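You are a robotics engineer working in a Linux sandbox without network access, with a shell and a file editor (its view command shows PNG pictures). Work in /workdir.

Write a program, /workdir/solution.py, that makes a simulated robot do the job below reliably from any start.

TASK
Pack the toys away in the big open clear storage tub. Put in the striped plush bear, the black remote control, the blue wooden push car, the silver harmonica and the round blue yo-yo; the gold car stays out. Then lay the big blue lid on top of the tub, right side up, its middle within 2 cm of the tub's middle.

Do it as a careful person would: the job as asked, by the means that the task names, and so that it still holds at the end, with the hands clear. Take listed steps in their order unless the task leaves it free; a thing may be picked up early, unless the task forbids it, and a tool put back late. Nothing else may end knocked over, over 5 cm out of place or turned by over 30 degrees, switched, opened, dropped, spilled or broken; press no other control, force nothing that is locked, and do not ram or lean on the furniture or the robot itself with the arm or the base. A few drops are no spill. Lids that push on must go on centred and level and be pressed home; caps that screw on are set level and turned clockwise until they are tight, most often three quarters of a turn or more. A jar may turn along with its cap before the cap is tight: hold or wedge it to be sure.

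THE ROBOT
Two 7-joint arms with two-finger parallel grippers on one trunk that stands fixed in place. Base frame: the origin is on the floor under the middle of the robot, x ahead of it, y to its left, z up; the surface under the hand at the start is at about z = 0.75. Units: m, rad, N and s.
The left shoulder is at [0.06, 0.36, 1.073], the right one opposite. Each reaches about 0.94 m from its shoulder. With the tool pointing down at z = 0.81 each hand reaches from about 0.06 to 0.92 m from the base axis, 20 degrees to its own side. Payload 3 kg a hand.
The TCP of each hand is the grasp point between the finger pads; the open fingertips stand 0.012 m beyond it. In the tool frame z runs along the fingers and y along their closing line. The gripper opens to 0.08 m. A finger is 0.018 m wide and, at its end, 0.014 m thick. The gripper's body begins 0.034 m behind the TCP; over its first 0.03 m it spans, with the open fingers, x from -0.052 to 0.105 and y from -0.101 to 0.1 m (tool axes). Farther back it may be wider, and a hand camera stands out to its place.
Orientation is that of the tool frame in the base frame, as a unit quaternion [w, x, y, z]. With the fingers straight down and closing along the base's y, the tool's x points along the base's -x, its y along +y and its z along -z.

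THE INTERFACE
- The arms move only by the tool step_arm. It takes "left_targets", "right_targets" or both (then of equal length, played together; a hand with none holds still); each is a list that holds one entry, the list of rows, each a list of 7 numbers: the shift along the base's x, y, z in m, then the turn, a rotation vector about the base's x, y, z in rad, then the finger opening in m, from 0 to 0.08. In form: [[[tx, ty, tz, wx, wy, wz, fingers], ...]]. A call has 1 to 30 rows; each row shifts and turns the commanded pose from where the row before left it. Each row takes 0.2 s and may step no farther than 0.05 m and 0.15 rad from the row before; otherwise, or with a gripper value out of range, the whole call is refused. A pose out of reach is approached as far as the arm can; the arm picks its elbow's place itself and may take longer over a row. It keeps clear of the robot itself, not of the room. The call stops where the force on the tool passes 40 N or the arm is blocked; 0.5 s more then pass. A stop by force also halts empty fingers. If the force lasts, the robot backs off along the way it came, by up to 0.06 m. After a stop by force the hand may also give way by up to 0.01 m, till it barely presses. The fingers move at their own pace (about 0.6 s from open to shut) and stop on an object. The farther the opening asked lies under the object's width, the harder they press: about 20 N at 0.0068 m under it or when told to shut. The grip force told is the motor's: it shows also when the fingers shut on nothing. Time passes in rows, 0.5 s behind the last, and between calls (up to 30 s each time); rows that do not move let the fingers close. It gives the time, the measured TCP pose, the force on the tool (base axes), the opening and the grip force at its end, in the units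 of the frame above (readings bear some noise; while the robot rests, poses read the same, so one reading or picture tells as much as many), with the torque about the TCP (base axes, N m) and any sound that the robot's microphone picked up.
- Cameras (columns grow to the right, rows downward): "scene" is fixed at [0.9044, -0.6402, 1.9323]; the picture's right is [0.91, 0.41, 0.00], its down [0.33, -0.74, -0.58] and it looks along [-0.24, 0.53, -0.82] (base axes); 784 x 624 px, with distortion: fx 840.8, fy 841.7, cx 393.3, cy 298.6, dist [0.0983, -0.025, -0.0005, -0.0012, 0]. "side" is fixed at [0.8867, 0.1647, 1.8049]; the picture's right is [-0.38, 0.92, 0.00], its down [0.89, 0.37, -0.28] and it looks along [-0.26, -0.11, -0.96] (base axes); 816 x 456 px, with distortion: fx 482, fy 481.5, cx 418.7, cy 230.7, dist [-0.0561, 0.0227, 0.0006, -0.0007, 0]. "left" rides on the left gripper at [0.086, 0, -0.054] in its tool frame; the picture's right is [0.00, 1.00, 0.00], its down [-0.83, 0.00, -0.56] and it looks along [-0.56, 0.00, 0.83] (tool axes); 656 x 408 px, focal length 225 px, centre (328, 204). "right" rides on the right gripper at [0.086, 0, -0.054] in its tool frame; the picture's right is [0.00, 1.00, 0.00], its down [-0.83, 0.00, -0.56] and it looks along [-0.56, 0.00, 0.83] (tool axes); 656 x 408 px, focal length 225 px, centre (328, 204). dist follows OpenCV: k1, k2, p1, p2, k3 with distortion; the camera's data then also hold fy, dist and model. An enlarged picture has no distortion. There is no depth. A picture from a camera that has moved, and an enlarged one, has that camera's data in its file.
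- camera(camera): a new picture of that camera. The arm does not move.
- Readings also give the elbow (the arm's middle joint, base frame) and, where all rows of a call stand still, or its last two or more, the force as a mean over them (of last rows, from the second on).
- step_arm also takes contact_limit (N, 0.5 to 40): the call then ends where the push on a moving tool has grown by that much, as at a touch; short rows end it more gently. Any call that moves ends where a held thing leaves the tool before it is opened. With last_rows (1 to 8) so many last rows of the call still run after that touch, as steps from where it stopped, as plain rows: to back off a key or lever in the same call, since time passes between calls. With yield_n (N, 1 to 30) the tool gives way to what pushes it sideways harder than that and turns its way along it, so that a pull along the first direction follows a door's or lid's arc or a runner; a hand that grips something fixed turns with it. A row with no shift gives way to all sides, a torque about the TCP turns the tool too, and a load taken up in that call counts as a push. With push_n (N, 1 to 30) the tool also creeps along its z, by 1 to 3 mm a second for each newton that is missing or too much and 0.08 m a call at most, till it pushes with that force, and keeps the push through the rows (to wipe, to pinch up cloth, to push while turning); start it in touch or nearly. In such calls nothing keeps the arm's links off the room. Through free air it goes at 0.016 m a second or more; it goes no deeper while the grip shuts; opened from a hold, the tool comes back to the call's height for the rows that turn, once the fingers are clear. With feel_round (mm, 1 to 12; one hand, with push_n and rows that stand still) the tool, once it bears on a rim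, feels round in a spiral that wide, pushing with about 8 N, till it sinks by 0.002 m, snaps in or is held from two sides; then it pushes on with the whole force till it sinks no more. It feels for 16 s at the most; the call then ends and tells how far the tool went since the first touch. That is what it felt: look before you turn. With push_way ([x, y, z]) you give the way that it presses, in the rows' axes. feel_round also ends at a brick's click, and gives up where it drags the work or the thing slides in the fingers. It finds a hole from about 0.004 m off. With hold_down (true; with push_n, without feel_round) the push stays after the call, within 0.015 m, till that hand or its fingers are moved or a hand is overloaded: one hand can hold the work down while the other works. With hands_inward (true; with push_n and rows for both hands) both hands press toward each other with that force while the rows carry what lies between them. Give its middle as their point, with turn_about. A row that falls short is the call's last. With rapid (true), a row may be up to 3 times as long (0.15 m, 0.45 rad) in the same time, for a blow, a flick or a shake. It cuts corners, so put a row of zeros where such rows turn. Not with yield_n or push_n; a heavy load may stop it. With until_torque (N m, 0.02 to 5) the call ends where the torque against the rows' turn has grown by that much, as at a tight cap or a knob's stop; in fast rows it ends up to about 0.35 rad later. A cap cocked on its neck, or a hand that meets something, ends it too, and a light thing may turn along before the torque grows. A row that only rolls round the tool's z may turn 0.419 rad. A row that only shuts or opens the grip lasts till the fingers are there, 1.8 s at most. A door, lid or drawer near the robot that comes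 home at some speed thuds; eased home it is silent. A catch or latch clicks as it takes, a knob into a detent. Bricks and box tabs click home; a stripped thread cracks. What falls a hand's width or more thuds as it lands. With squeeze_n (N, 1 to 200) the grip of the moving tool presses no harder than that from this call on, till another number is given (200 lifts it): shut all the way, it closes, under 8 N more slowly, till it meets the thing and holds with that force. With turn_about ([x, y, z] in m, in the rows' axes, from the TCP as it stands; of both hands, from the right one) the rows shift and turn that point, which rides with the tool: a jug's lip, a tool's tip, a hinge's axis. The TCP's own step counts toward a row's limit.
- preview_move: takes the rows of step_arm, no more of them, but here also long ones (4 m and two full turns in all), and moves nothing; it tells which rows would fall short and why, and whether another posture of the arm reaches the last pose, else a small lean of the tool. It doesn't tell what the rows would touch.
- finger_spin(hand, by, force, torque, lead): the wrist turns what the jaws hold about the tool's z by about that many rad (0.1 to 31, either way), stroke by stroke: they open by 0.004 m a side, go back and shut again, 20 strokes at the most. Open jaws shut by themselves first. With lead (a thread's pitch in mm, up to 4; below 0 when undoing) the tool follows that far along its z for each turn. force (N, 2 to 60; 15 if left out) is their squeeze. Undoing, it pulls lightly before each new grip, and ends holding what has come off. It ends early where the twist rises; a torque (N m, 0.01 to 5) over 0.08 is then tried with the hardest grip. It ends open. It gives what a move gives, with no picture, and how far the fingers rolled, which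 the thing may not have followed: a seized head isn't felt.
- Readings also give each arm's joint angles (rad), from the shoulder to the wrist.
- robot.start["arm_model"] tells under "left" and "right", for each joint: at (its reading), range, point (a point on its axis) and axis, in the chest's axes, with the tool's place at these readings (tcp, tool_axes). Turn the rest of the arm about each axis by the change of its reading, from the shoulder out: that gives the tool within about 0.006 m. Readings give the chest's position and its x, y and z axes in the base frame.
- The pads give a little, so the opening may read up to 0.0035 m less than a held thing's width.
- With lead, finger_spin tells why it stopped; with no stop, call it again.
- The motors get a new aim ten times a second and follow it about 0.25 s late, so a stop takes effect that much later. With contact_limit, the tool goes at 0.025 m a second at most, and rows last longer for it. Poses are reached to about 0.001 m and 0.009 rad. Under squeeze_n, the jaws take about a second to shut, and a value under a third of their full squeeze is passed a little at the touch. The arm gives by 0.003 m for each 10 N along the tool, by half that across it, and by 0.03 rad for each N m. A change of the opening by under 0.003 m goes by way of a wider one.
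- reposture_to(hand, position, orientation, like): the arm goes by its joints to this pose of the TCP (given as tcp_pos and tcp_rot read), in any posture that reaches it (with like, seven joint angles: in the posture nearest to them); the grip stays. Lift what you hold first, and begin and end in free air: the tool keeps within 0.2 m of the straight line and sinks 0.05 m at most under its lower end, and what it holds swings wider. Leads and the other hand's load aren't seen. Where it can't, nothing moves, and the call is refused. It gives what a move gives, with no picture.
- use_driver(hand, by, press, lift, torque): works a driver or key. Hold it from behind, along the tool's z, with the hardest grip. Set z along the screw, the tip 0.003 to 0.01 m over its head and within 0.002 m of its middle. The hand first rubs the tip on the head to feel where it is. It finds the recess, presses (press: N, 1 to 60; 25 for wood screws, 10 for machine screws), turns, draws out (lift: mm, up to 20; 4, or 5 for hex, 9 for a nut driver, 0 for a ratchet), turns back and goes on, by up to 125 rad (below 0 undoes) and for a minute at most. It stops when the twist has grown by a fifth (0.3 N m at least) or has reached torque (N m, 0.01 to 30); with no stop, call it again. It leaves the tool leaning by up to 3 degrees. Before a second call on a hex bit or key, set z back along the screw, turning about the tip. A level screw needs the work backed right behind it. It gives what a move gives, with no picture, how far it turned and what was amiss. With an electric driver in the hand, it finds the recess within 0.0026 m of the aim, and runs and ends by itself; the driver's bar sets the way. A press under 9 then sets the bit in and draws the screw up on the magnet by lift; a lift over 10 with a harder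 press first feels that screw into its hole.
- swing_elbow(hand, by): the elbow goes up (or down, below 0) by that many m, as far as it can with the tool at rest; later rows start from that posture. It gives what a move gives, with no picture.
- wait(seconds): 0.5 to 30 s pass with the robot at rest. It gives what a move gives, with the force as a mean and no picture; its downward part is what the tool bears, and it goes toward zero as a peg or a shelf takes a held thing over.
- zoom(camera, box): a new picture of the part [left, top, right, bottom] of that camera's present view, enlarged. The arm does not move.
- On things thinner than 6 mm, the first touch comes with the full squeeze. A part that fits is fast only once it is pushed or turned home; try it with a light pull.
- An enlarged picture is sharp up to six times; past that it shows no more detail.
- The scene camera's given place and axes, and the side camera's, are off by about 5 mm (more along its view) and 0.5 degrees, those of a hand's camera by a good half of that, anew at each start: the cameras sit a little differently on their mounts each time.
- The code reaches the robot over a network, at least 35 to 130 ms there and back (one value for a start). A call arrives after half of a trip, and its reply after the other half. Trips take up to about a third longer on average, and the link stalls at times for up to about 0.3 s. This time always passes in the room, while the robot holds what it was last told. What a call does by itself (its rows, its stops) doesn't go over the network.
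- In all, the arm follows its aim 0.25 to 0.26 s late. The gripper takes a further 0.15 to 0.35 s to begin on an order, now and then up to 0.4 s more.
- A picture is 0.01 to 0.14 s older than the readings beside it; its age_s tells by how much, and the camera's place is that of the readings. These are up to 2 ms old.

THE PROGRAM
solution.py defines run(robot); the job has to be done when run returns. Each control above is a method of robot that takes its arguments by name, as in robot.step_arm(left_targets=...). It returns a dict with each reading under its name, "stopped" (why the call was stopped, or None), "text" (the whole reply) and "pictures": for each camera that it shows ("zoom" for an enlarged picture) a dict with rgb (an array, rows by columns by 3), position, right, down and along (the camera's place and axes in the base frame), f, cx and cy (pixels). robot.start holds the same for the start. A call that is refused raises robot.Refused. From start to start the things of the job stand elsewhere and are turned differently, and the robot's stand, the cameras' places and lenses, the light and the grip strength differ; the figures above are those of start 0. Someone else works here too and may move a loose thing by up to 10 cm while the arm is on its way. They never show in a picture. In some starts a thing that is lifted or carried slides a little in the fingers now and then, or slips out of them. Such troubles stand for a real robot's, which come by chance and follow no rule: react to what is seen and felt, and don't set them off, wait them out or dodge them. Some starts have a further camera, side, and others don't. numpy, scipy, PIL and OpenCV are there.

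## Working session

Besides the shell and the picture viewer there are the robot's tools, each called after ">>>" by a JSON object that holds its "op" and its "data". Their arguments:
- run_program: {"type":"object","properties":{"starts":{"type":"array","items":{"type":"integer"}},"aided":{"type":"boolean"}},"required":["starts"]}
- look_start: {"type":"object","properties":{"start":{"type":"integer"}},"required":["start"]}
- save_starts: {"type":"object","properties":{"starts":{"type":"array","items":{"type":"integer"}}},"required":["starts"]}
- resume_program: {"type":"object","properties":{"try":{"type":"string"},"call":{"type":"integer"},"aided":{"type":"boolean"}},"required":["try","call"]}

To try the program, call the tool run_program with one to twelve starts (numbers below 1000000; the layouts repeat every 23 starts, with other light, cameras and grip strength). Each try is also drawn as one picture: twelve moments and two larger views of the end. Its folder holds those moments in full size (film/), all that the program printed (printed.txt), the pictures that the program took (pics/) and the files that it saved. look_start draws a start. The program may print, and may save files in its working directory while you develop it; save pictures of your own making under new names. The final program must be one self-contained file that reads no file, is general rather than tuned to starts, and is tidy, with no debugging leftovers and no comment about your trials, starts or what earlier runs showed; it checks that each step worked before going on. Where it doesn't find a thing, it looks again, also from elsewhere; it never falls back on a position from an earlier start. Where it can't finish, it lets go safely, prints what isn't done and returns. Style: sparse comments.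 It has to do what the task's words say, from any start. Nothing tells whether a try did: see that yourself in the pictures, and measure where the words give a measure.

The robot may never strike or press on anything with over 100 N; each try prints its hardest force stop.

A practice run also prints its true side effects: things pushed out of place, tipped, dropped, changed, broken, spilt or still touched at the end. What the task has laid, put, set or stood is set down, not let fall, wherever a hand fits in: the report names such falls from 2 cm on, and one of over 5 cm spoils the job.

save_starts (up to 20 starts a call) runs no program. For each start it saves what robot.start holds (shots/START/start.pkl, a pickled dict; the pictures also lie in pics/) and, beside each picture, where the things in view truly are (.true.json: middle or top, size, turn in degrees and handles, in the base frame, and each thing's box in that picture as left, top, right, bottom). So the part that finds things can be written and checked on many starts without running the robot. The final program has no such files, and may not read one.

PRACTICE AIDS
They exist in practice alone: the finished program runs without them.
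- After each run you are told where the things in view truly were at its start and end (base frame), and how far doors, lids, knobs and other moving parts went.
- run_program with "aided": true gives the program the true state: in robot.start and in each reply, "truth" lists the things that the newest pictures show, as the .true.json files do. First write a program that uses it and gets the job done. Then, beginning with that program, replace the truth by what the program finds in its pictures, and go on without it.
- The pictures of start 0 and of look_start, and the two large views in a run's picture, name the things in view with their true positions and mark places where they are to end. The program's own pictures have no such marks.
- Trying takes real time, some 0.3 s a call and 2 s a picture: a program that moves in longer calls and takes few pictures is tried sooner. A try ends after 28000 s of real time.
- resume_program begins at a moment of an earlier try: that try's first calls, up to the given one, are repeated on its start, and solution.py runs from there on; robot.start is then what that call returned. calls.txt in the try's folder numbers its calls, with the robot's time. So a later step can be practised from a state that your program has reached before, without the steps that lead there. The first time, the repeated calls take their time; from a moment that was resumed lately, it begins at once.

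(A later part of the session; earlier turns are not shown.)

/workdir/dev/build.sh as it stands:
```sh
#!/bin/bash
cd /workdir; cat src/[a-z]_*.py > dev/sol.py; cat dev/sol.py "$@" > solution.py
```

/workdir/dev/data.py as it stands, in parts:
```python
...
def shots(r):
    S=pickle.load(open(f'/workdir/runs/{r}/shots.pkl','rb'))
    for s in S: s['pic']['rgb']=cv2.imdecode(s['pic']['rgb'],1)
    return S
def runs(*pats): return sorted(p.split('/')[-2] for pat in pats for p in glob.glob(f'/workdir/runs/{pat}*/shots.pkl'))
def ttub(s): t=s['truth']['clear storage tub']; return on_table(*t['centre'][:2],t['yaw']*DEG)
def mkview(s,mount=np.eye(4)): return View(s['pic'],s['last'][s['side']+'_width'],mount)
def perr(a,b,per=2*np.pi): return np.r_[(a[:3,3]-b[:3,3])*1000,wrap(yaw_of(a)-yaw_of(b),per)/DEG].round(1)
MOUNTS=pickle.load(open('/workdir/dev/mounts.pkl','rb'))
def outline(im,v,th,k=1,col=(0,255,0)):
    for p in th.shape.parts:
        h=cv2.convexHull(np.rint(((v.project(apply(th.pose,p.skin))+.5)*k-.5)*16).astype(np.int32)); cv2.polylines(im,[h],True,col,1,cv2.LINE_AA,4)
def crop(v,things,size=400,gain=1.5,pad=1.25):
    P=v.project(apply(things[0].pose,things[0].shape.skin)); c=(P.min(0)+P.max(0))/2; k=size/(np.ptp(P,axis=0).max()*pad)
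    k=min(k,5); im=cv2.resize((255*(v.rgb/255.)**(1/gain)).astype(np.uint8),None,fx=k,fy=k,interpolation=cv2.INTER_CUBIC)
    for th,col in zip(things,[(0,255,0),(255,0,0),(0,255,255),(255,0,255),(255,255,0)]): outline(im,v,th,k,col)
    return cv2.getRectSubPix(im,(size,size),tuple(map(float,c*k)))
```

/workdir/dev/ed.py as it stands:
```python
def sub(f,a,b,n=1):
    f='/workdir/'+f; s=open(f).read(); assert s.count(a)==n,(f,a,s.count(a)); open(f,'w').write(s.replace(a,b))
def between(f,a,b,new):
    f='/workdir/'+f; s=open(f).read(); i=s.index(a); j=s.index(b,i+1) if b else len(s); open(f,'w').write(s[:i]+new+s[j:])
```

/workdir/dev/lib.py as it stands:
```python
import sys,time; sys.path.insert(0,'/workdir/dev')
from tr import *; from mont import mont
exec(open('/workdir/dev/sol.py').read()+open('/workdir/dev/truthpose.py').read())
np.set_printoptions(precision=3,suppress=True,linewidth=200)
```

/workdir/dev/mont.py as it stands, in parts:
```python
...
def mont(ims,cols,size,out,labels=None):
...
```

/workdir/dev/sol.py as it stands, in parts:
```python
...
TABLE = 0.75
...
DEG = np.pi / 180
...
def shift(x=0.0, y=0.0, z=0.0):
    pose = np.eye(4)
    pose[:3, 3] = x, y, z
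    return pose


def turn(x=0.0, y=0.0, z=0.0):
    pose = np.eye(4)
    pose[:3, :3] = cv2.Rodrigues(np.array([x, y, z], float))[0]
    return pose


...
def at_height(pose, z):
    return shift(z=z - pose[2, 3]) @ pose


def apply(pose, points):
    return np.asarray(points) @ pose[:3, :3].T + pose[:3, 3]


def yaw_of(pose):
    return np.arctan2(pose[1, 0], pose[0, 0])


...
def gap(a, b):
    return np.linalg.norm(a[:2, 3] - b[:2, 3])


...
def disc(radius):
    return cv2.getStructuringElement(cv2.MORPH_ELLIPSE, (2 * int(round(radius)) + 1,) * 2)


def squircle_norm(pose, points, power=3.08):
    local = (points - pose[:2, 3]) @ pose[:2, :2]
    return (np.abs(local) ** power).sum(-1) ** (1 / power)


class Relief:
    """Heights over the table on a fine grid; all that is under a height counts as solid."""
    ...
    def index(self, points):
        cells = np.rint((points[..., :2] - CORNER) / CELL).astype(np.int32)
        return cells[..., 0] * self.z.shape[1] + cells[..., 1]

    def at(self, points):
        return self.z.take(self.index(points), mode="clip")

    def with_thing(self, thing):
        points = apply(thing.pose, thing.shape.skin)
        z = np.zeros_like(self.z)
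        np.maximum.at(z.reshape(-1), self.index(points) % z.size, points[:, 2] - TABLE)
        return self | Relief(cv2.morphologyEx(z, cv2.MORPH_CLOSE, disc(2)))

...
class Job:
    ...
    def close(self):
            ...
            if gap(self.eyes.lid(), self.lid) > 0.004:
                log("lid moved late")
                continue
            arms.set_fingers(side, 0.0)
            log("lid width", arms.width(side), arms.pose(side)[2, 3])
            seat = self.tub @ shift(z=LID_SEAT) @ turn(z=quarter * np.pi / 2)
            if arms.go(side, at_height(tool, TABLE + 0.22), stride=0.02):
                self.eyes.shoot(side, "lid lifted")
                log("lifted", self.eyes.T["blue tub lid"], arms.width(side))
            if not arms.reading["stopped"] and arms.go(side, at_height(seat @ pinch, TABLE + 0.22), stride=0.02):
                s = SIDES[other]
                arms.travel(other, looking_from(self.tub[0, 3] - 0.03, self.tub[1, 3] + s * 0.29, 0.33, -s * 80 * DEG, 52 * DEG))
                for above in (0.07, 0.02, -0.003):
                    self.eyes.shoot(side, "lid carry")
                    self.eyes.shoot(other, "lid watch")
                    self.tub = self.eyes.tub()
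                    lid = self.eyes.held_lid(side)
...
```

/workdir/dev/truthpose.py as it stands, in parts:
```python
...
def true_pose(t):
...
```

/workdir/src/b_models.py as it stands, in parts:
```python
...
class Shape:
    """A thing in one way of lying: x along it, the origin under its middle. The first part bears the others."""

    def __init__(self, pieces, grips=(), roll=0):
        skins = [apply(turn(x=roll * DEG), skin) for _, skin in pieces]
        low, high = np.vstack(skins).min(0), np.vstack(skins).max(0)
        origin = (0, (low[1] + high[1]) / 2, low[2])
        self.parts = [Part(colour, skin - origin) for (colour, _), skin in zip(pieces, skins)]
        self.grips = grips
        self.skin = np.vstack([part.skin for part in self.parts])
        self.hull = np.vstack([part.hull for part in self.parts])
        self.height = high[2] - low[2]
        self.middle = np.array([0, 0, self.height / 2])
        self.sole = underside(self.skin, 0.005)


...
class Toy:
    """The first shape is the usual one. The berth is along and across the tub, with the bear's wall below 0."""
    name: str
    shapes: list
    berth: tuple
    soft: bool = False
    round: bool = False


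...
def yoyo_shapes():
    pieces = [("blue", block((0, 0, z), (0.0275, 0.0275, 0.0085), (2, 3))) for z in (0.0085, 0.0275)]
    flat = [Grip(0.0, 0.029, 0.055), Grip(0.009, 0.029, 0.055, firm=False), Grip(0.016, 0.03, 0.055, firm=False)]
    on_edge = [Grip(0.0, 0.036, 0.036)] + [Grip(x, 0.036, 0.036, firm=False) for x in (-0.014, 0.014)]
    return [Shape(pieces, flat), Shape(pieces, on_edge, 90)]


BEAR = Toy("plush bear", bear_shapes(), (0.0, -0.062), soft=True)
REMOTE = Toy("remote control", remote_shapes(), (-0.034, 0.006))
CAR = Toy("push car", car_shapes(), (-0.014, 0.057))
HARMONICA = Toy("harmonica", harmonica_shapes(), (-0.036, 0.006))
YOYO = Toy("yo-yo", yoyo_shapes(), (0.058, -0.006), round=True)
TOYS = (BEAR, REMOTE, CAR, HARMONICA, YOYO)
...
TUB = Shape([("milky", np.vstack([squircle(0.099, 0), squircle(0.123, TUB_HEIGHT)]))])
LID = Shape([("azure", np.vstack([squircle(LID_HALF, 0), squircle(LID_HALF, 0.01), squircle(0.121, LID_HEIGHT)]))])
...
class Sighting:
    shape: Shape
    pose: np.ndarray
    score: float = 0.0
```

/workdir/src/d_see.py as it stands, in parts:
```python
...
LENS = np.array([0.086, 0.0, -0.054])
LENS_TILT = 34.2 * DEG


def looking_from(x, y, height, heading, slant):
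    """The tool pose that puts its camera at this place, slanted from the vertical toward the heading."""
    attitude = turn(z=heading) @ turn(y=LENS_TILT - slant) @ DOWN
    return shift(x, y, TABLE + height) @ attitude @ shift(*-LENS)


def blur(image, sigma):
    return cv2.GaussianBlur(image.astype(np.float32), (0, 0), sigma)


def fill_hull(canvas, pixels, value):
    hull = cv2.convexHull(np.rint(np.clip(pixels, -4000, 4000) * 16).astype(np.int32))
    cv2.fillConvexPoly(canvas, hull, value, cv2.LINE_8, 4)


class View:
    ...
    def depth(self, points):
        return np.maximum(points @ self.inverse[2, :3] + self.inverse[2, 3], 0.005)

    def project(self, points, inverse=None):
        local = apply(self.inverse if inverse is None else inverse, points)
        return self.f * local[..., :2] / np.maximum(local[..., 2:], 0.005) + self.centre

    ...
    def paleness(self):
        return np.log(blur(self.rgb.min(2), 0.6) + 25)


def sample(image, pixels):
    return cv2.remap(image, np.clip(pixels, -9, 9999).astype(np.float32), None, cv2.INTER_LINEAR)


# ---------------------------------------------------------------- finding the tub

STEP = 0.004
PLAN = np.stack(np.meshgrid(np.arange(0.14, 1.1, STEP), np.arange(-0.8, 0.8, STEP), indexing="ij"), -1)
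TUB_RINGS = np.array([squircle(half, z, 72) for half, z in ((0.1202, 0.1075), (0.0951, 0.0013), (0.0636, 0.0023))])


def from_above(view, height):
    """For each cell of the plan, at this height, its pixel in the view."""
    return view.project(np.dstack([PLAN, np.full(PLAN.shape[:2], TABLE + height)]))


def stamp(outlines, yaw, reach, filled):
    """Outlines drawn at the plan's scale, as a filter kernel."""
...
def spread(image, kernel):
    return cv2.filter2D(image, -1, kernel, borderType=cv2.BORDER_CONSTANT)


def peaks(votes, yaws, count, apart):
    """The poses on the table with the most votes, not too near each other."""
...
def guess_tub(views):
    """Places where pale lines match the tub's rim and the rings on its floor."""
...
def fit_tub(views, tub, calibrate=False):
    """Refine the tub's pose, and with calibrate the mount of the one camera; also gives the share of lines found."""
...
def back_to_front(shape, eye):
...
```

```bash
cd /workdir; python3 - <<'E'
import sys; sys.path.insert(0,'/workdir/dev')
from ed import *
sub('src/d_see.py','''def looking_from''','''# Name, weight, mean and spread of log(R/G), log(B/G) and log brightness against the lit table.
SHADES = (("wood", 6, (0.32, -1.15, -0.3), (0.045, 0.2, 0.45)),
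          ("wood", 2, (0.28, -0.75, -0.3), (0.04, 0.15, 0.4)),
          ("sheen", 0.5, (0.22, -0.46, -0.1), (0.035, 0.08, 0.35)),
          ("grey", 1.5, (-0.07, 0.03, 0.3), (0.05, 0.055, 0.35)),
          ("azure", 1, (-0.98, 0.44, -0.25), (0.24, 0.055, 0.4)),
          ("blue", 1, (-0.4, 0.49, -0.5), (0.12, 0.09, 0.45)),
          ("tan", 1, (0.11, -0.25, 0.1), (0.04, 0.06, 0.42)),
          ("black", 1, (-0.08, 0.08, -1.4), (0.1, 0.11, 0.42)),
          ("dull", 0.5, (0.15, -0.18, -1.0), (0.09, 0.12, 0.45)),
          ("brown", 1, (0.32, -0.26, -0.55), (0.06, 0.07, 0.42)),
          ("orange", 0.3, (0.88, -0.35, -0.6), (0.16, 0.15, 0.6)),
          ("olive", 1, (0.0, -0.47, 0.1), (0.04, 0.1, 0.55)))

# How well each shade speaks for the colour of a part.
PAINTS = {"wood": {"wood": 1, "sheen": 1},
          "azure": {"azure": 1, "blue": 0.8},
          "blue": {"blue": 1, "azure": 0.2, "black": 0.3},
          "tan": {"tan": 1, "dull": 0.7, "sheen": 0.4, "brown": 0.4},
          "black": {"black": 1, "dull": 0.5, "orange": 0.3},
          "orange": {"orange": 1, "brown": 0.4, "dull": 0.3, "black": 0.3, "wood": 0.3},
          "steel": {"grey": 1, "dull": 0.85, "tan": 0.6, "brown": 0.65, "black": 0.55, "sheen": 0.2},
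          "fur": {"brown": 1, "tan": 0.9, "dull": 0.7, "grey": 0.2, "sheen": 0.2},
          "white": {"grey": 1, "tan": 0.5, "olive": 0.3, "dull": 0.3},
          "wool": {"olive": 1, "orange": 0.7, "dull": 0.5, "tan": 0.3}}


def looking_from''')
sub('src/d_see.py','''34.2 * DEG


# Name''','''34.2 * DEG

# Name''')
sub('src/d_see.py','''0.6) + 25)
''','''0.6) + 25)

    @cached_property
    def paints(self):
        """For each colour, how likely each pixel is to show it."""
        red, green, blue = cv2.split(np.log(blur(self.rgb, 0.8) + 4))
        table = (blue - green < -0.7) & (np.abs(red - green - 0.37) < 0.25)
        warmth, light = 0.0, 4.3
        if table.mean() > 0.03:
            warmth, light = float(np.median((red - green)[table])) - 0.32, float(np.percentile(green[table], 85))
        features = red - green - warmth, blue - green + 0.7 * warmth, green - (light + 4.3) / 2
        odds = {"other": 1.0}
        for name, weight, means, spreads in SHADES:
            off = sum(np.square((feature - mean) / spread) for feature, mean, spread in zip(features, means, spreads))
            odds[name] = odds.get(name, 0) + weight / float(np.prod(spreads)) / np.square(np.square(np.square(1 + off / 13)))
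        total = sum(odds.values())
        return {colour: sum(share * odds[name] for name, share in shades.items()) / total
                for colour, shades in PAINTS.items()}
''')
open('/workdir/src/d_see.py','a').write('''

def unhidden(view, target, others):
    """The pixels where neither the fingers nor a nearer thing hide the target point."""
    clear = view.clear.copy()
    eye = view.pose[:3, 3]
    for thing in others:
        points = apply(thing.pose, thing.shape.hull)
        flat = (1, 1, 0) if thing.shape is TUB else 1
        ahead = view.depth(points) > 0.01
        if ahead.sum() > 2 and np.linalg.norm((thing.middle - eye) * flat) < np.linalg.norm((target - eye) * flat):
            fill_hull(clear, view.project(points[ahead]), 0)
    return clear


class Patch:
    """The part of a view round a thing, on which its shape is drawn and compared."""

    def __init__(self, view, thing, others):
        self.view = view
        pixels = view.project(apply(thing.pose, thing.shape.hull))
        size = np.array(view.clear.shape[::-1])
        low, high = np.clip(pixels.min(0), 0, size), np.clip(pixels.max(0), 0, size)
        margin = min(70, 4 + 0.03 * view.f / view.depth(thing.middle))
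        self.corner, end = (np.clip(edge, 0, size).astype(int) for edge in (low - margin, high + margin))
        self.box = np.s_[self.corner[1]:end[1], self.corner[0]:end[0]]
        detail = 400 if thing.shape is LID else 140
        self.size = np.ceil((end - self.corner) * min(1, detail / np.sqrt(np.prod(end - self.corner)))).astype(int)
        self.scale = self.size / (end - self.corner)
        self.clear = self.cut(unhidden(view, thing.middle, others))
        self.colours = sorted({part.colour for part in thing.shape.parts})
        self.maps = [self.cut(view.paints[colour]) for colour in self.colours]
        self.evidence = [(2 * share - 1) * self.clear for share in self.maps]
        self.area = self.clear[self.draw(thing.shape.parts, thing.pose) > 0].sum() * (view.depth(thing.middle) > 0.03)

    def cut(self, image):
        return cv2.resize(image[self.box], self.size.tolist(), interpolation=cv2.INTER_AREA)

    def draw(self, parts, pose):
        canvas = np.zeros(self.clear.shape, np.uint8)
        inverse = self.view.inverse @ pose
        for part in parts:
            pixels = (self.view.project(part.hull, inverse) - self.corner + 0.5) * self.scale - 0.5
            fill_hull(canvas, pixels, 1 + self.colours.index(part.colour))
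        return canvas

    def order(self, thing):
        return back_to_front(thing.shape, apply(np.linalg.inv(thing.pose), self.view.pose[:3, 3]))

    def support(self, parts, pose):
        canvas = self.draw(parts, pose)
        return sum(float(evidence[canvas == k].sum()) for k, evidence in enumerate(self.evidence, 1))

    def tally(self, thing):
        """Matching and visible pixels within the thing's outline, then the same for a band round it."""
        canvas = self.draw(self.order(thing), thing.pose)
        width = max(2, 0.1 * np.sqrt(np.count_nonzero(canvas)))
        band = (cv2.dilate(canvas, disc(width + 1)) > 0) & (cv2.dilate(canvas, disc(1)) == 0)
        inside = sum((share * self.clear)[canvas == k].sum() for k, share in enumerate(self.maps, 1))
        outside = (np.mean(self.maps, 0) if len(self.maps) > 2 else np.max(self.maps, 0)) * self.clear
        return np.array([inside, self.clear[canvas > 0].sum(), outside[band].sum(), self.clear[band].sum()])


def climb(score, free, steps):
    state = np.zeros(len(free))
    best = score(state)
    for step in steps:
        for _ in range(8):
            start = state
            for move in np.eye(len(free))[free] * step:
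                for trial in (state + move, state - move):
                    if (value := score(trial)) > best:
                        state, best = trial, value
                        break
            if state is start:
                break
            if (value := score(2 * state - start)) > best:
                state, best = 2 * state - start, value
    return state, best


FLAT = (0.1, 0.1, 0, 0, 0, 0.1)
LOOSE = (0.03, 0.03, 0.02, 0.012, 0.012, 0.03)


class Matcher:
    """Fits shapes to the views round one place."""

    def __init__(self, views, thing, others=()):
        patches = sorted((Patch(view, thing, others) for view in views), key=lambda patch: -patch.area)
        self.patches = [patch for patch in patches[:3] if patch.area > 60]
        self.area = sum(patch.area for patch in self.patches) + 100

    def fit(self, thing, slack, frame=None, steps=(0.006, 0.003, 0.0015, 0.0007)):
        """Slack is how freely it shifts along and turns about the frame's axes; turns count 0.05 m to the radian."""
        frame = shift(*thing.middle) @ turn(z=yaw_of(thing.pose)) if frame is None else frame
        local, slack = np.linalg.inv(frame) @ thing.pose, np.array(slack)
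        lever = 0.15 if thing.shape is LID else 0.05
        orders = [patch.order(thing) for patch in self.patches]

        def pose_at(state):
            return frame @ shift(*state[:3]) @ turn(*state[3:] / lever) @ local

        def score(state):
            pose = pose_at(state)
            support = sum(patch.support(parts, pose) for patch, parts in zip(self.patches, orders))
            return support / self.area - 0.02 * np.sum(np.square(state / (slack + 1e-9)))

        state, best = climb(score, slack > 0, steps)
        return Sighting(thing.shape, pose_at(state), best)

    def fit_any(self, toy, thing, slack=FLAT):
        """The best fit over all ways in which the toy may lie there."""
        level = shift(*thing.middle[:2], thing.bottom) @ turn(z=yaw_of(thing.pose))
        fits = []
        for shape in toy.shapes:
            turns = (0,) if toy is HARMONICA or shape.round else (0, 60, 120) if toy is YOYO else (0, 180)
            for angle in turns:
                fit = self.fit(Sighting(shape, level @ turn(z=angle * DEG)), slack, steps=(0.006, 0.003, 0.0015))
                fits.append((fit.score + 0.03 * (shape is toy.shapes[0]), fit))
        return self.fit(max(fits, key=lambda fit: fit[0])[1], slack, steps=(0.0015, 0.0007))

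    def contrast(self, thing):
        """Near 1 where the thing's colours fill its outline and end there."""
        inside, area, outside, band = sum((patch.tally(thing) for patch in self.patches), np.array([0, 30, 0, 30]))
        return inside / area - outside / band


def guess_thing(views, shape, others, allowed, rest=0.0):
    """Places where the colours, seen from above, match the shape's outline."""
    height = rest + 0.6 * shape.height
    colours = {part.colour for part in shape.parts} - {"orange"}
    layers, seen = dict.fromkeys(colours, 0), 0.05
    for view in views:
        pixels = from_above(view, height)
        eye = view.pose[:3, 3]
        steep = 1 / (1 + np.square(PLAN - eye[:2]).sum(2) / (eye[2] - TABLE) ** 2).astype(np.float32)
        weight = sample(unhidden(view, eye + 9, others), pixels) * steep
        seen = seen + weight
        for colour in colours:
            layers[colour] = layers[colour] + sample(view.paints[colour], pixels) * weight
    reach = np.linalg.norm(shape.hull[:, :2], axis=1).max() + 0.02
    yaws = np.arange(0, 1 if shape.round else 90 if shape is LID else 360, 15) * DEG
    votes = []
    for yaw in yaws:
        whole = stamp([shape.hull], yaw, reach, True)
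        ring = cv2.dilate(whole, disc(4)) - cv2.dilate(whole, disc(2))
        kernels = {colour: stamp([part.hull for part in shape.parts if part.colour == colour], yaw, reach, True)
                   for colour in colours}
        votes.append(sum(spread(layers[colour] / seen, kernel / kernel.sum() - ring / ring.sum()) * np.sqrt(kernel.sum())
                         for colour, kernel in kernels.items()))
    return [Sighting(shape, shift(z=rest) @ pose) for pose in peaks(np.array(votes) * allowed, yaws, 4, 0.03)]


def find_thing(views, shapes, others, allowed, rest=0.0):
    """The best match for a thing that lies level, scored by its contrast."""
    found = []
    for shape in shapes:
        for guess in guess_thing(views, shape, [thing for thing in others if thing.shape is TUB], allowed, rest):
            matcher = Matcher(views, guess, others)
            fit = matcher.fit(guess, FLAT, steps=(0.006, 0.003, 0.0015))
            found.append(replace(fit, score=matcher.contrast(fit)))
    return sorted(found, key=lambda thing: -thing.score)
''')
sub('src/b_models.py','''    score: float = 0.0''','''    score: float = 0.0

    @property
    def middle(self):
        return apply(self.pose, self.shape.middle)

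    @property
    def bottom(self):
        return apply(self.pose, self.shape.hull)[:, 2].min()

    @property
    def top(self):
        return apply(self.pose, self.shape.hull)[:, 2].max()''')
sub('src/b_models.py','grips=(), roll=0):','grips=(), roll=0, round=False):')
sub('src/b_models.py','        self.grips = grips\n','        self.grips, self.round = grips, round\n')
sub('src/b_models.py','    round: bool = False\n','')
sub('src/b_models.py','Shape(pieces, flat),','Shape(pieces, flat, round=True),')
sub('src/b_models.py','(0.058, -0.006), round=True)','(0.058, -0.006))')
E
dev/build.sh; cat > dev/t_find.py <<'E'
import sys; sys.path.insert(0,'/workdir/dev')
from data import *
for r in runs('011','008'):
    S=shots(r); V=[mkview(s,MOUNTS[r,s['side']]) for s in S[:6]]; T=S[5]['truth']; t0=time.time()
    tubs=[fit_tub(V,g) for g in guess_tub(V)]; tub=max(tubs,key=lambda t:t[2])[0]
    others=[Sighting(TUB,tub)]; allowed=(squircle_norm(tub,PLAN)>.11)&(PLAN[...,0]>.25)&(abs(PLAN[...,1])<.6)
    out=['%s tub %s %s'%(r[-2:],perr(tub,ttub(S[0]),np.pi/2)[[0,1,3]],[round(t[2].item(),2) for t in tubs])]
    f=find_thing(V,[LID],others,allowed); out.append('lid %s %.2f'%(perr(f[0].pose,true_pose(T['blue tub lid']),np.pi/2)[[0,1,3]],f[0].score))
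    for toy in (BEAR,CAR,YOYO,REMOTE,HARMONICA):
        f=find_thing(V,toy.shapes[:1],others,allowed); b=Matcher(V,f[0],others).fit_any(toy,f[0]); others.append(b)
        allowed&=Relief().with_thing(b).at(PLAN)==0
        sec=max([g.score for g in f if gap(g.pose,b.pose)>.03],default=0)
        out.append('%s%s %s %.2f/%.2f'%(toy.name.split()[-1][:3],toy.shapes.index(b.shape) or '',perr(b.pose,true_pose(T[NAMES[toy]]),np.pi if toy is HARMONICA else 2*np.pi)[[0,1,3][:2 if toy is YOYO else 3]].round().astype(int),f[0].score,sec))
    print(' '.join(out),'%.1fs'%(time.time()-t0))
E
python3 dev/t_find.py
```

```text
t0 tub [-0.2  0.1 -0. ] [0.95, 0.4, 0.36] lid [ 0.  -1.  -0.6] 0.91 bea [ 0  1 -3] 0.69/0.28 car [0 0 0] 0.75/0.25 yo- [0 0] 0.83/0.60 con [ 3  2 -1] 0.43/0.18 har [ 1  1 -1] 0.82/0.78 2.9s
16 tub [-0.1  0.   0.1] [0.93, 0.37, 0.36] lid [-0.5  0.  -1.1] 0.84 bea [ 1 -1  0] 0.73/0.00 car [0 0 0] 0.77/0.22 yo- [ 0 -4] 0.85/0.55 con [ 3 -3  0] 0.60/0.00 har [-1  0  0] 0.84/0.31 2.7s
47 tub [ 0.1  0.1 -0.2] [0.93, 0.41, 0.4] lid [-2.  -1.  -1.1] 0.85 bea [1 0 3] 0.78/0.00 car [1 0 0] 0.77/0.00 yo- [1 0] 0.80/0.38 con [ 0  1 -1] 0.38/0.05 har [ 0  0 -1] 0.88/0.27 2.8s
48 tub [ 0.1 -0.  -0. ] [0.91, 0.4, 0.38] lid [ 0.5 -1.5  0. ] 0.87 bea [ 0 -1  3] 0.77/0.30 car [-1  0  0] 0.80/0.22 yo- [0 0] 0.85/0.09 con [-1  2 -1] 0.39/0.05 har [3 1 0] 0.87/0.37 2.7s
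49 tub [-0.3  0.7  0.2] [0.95, 0.39, 0.32] lid [ 0.  -0.5  0. ] 0.87 bea [-1  0  2] 0.72/0.26 car [ 0 -1  0] 0.73/0.00 yo- [2 0] 0.80/0.35 con [   1   -3 -179] 0.35/0.16 har [ 2 -2  2] 0.80/0.22 2.8s
53 tub [-0.2 -0.2  0.2] [0.93, 0.35, 0.36] lid [ 0.5 -0.5 -0.6] 0.90 bea [0 0 2] 0.77/0.30 car [0 0 0] 0.75/0.25 yo- [1 0] 0.74/0.36 con [ 0  1 -1] 0.40/0.05 har [ 2 -2  1] 0.76/0.38 2.7s
56 tub [ 0.1  0.2 -0.3] [0.96, 0.39, 0.35] lid [-0.5  1.   0. ] 0.87 bea [ 2 -1 -1] 0.74/0.27 car [0 1 1] 0.75/0.00 yo- [ 1 -2] 0.80/0.50 con [1 2 0] 0.46/0.19 har [0 2 1] 0.84/0.35 2.8s
58 tub [-0.1  0.1  0.4] [0.95, 0.37, 0.35] lid [-1.5 -0.5 -0.6] 0.92 bea [0 1 0] 0.73/0.26 car [ 0  0 -1] 0.78/0.21 yo- [0 1] 0.82/0.46 con [-2  0  0] 0.42/0.19 har [2 1 0] 0.87/0.35 2.7s
61 tub [-0.5  0.2  0. ] [0.96, 0.37, 0.33] lid [-1.5 -1.  -1.1] 0.90 bea [ 1  0 -2] 0.74/0.20 car [-2 -1 -2] 0.73/0.32 yo- [2 2] 0.75/0.54 con [ 3 -1 -1] 0.31/0.16 har [-1  0  0] 0.87/0.45 2.7s
64 tub [-0.5  0.5  0.3] [0.92, 0.4, 0.35] lid [-1.   0.5  0. ] 0.87 bea [ 0  1 -2] 0.75/0.00 car [ 0 -1  1] 0.75/0.00 yo- [0 0] 0.81/0.53 con [ 3 -2  0] 0.56/0.00 har [8 0 0] 0.71/0.29 2.7s
```

```bash
cd /workdir; python3 - <<'E'
import sys; sys.path.insert(0,'/workdir/dev')
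from ed import *
sub('src/d_see.py','''        outside = (np.mean(self.maps, 0) if len(self.maps) > 2 else np.max(self.maps, 0)) * self.clear
''','''        shown = np.bincount(canvas.ravel(), minlength=len(self.maps) + 1)[1:] + 1
        outside = np.average(self.maps, 0, shown) * self.clear
''')
sub('src/d_see.py','''            fill_hull(canvas, pixels, 1 + self''','''            pixels -= 0.45 * np.sign(pixels - pixels.mean(0))
            fill_hull(canvas, pixels, 1 + self''')
E
dev/build.sh; cat > dev/t_near.py <<'E'
import sys; sys.path.insert(0,'/workdir/dev')
from data import *
res={}; ims=[]; lab=[]
for r in runs('011','008'):
    S=shots(r)
    for s in S:
        kind,_,name=s['tag'].partition(' ')
        if kind not in('hover','down') : continue
        toy=[t for t in TOYS if t.name==name][0]; t=s['truth'][NAMES[toy]]; P=true_pose(t); v=mkview(s,MOUNTS[r,s['side']])
        g=Sighting(toy.shapes[0],at_height(shift(.005,-.004)@P@turn(z=.06),TABLE)); t0=time.time()
        m=Matcher([v],g,[Sighting(TUB,ttub(s))]); b=m.fit_any(toy,g) if kind=='hover' else m.fit(g,FLAT)
        e=perr(np.linalg.inv(P)@b.pose,np.eye(4),np.pi if toy is HARMONICA else 2*np.pi)[[0,1,3]]; 
        if toy is YOYO: e[2]=0
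        c=m.contrast(b); res.setdefault((kind,name),[]).append([*e,c,time.time()-t0])
        if abs(e[:2]).max()>4 or abs(e[2])>6 or b.shape is not toy.shapes[0] or c<.45: print(r,s['tag'],e,toy.shapes.index(b.shape),'%.2f'%c,t.get('tilt')); ims.append(crop(v,[b],300)); lab.append(r[-2:]+s['tag'])
for k,v in res.items(): v=np.array(v); print(k,'med',np.median(v,0).round(2),'p90',np.percentile(abs(v[:,:3]),90,axis=0).round(1),'minc %.2f'%v[:,3].min())
mont(ims[:18],6,(300,300),'v/a.png',lab)
E
python3 dev/t_near.py; python3 dev/t_find.py | cut -c 60- | head -3
```

```text
008_start0 down harmonica [-2.9  3.6  6.9] 0 0.35 0
011_start47 down harmonica [22.  -1.   9.5] 0 0.11 0
011_start47 down harmonica [18.   3.3  3.4] 0 0.22 0
011_start47 down yo-yo [-2.3  9.   0. ] 0 0.66 0
011_start48 hover remote control [-5.4 -2.3  0. ] 0 0.84 0
011_start48 down remote control [-9.8 -1.8  0. ] 0 0.62 0
011_start48 down harmonica [5.7 1.6 1. ] 0 0.64 0
011_start49 hover harmonica [-4.6  2.7 -0.8] 0 0.83 0
011_start49 down harmonica [26.9  6.  30.9] 0 0.19 0
011_start49 down harmonica [6.1 2.1 3.4] 0 0.65 0
011_start49 hover harmonica [ 4.4 -1.6  0.8] 1 0.66 90
011_start49 down harmonica [23.  -9.5  0. ] 0 0.43 90
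011_start53 hover remote control [-5.5 -1.9  0. ] 0 0.83 0
011_start53 down remote control [-10.9  -0.7  -1.8] 0 0.59 0
011_start53 hover remote control [-5.1 -1.8  1.7] 0 0.81 178
011_start53 down remote control [-14.1  -1.6   0. ] 0 0.63 178
011_start53 hover remote control [-2.9  0.1  0. ] 3 0.79 90
011_start53 down remote control [-2.3 -0.6 -7.7] 0 0.56 90
011_start53 hover remote control [-3.1 -0.   0. ] 3 0.79 90
011_start53 down remote control [-12.   -1.2  -2.6] 0 0.57 90
011_start53 down harmonica [-0.3 -1.9 16.4] 0 0.08 0
011_start53 hover harmonica [-31.3   1.4  -1.7] 1 0.40 0
011_start53 down harmonica [-28.3   1.6   0.8] 0 0.44 0
011_start56 hover remote control [-7.3 -1.7  0. ] 0 0.83 0
011_start56 down remote control [-8.8 -2.6  0. ] 0 0.64 0
011_start58 down plush bear [-15.6   0.2  -2.5] 0 0.47 None
011_start58 down remote control [ 5.5 -1.2 -3.4] 0 0.64 0
011_start58 down harmonica [4.4 1.9 0. ] 0 0.62 0
011_start61 hover remote control [  -5.8   -2.4 -176.6] 0 0.21 0
011_start61 down push car [ 0.9  3.4 -2.6] 0 0.44 0
011_start61 down harmonica [ 5.4  1.4 -0.1] 0 0.67 0
011_start64 hover remote control [-4.5 -2.   0. ] 0 0.81 0
('hover', 'plush bear') med [-1.15 -0.75  0.4   0.74  0.04] p90 [2.  1.6 1.8] minc 0.69
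('down', 'plush bear') med [-1.75  0.35 -1.25  0.55  0.03] p90 [4.7 2.5 4.2] minc 0.47
('hover', 'remote control') med [-3.05 -1.9   0.    0.83  0.07] p90 [5.6 2.4 1.2] minc 0.21
('down', 'remote control') med [-0.5  -1.85  0.    0.73  0.03] p90 [11.4  3.2  3. ] minc 0.56
('hover', 'push car') med [ 0.4  -0.4   0.    0.83  0.14] p90 [0.9 0.9 0.8] minc 0.67
('down', 'push car') med [0.7  0.   0.   0.77 0.03] p90 [1.1 2.1 2.1] minc 0.44
('hover', 'harmonica') med [0.4  1.1  0.   0.88 0.02] p90 [3.9 2.  1.4] minc 0.40
('down', 'harmonica') med [1.9  1.3  0.8  0.7  0.02] p90 [22.6  3.5  8.5] minc 0.08
('hover', 'yo-yo') med [-0.3   0.25  0.    0.89  0.05] p90 [1.1 1.2 0. ] minc 0.79
('down', 'yo-yo') med [0.3  0.25 0.   0.82 0.02] p90 [2.  1.2 0. ] minc 0.58
.1] 0.90 bea [ 0  1 -2] 0.69/0.29 car [0 0 0] 0.78/0.20 yo- [0 0] 0.87/0.61 con [ 2  2 -1] 0.73/0.19 har [2 2 0] 0.84/0.77 3.2s
] 0.83 bea [1 0 1] 0.73/0.00 car [0 0 0] 0.80/0.28 yo- [ 0 -2] 0.87/0.57 con [ 2 -2  0] 0.84/0.00 har [ 0 -1  0] 0.86/0.31 3.0s
.6] 0.83 bea [1 2 2] 0.78/0.00 car [1 0 0] 0.80/0.00 yo- [1 0] 0.84/0.16 con [0 2 1] 0.69/0.07 har [0 0 0] 0.90/0.27 3.0s
```

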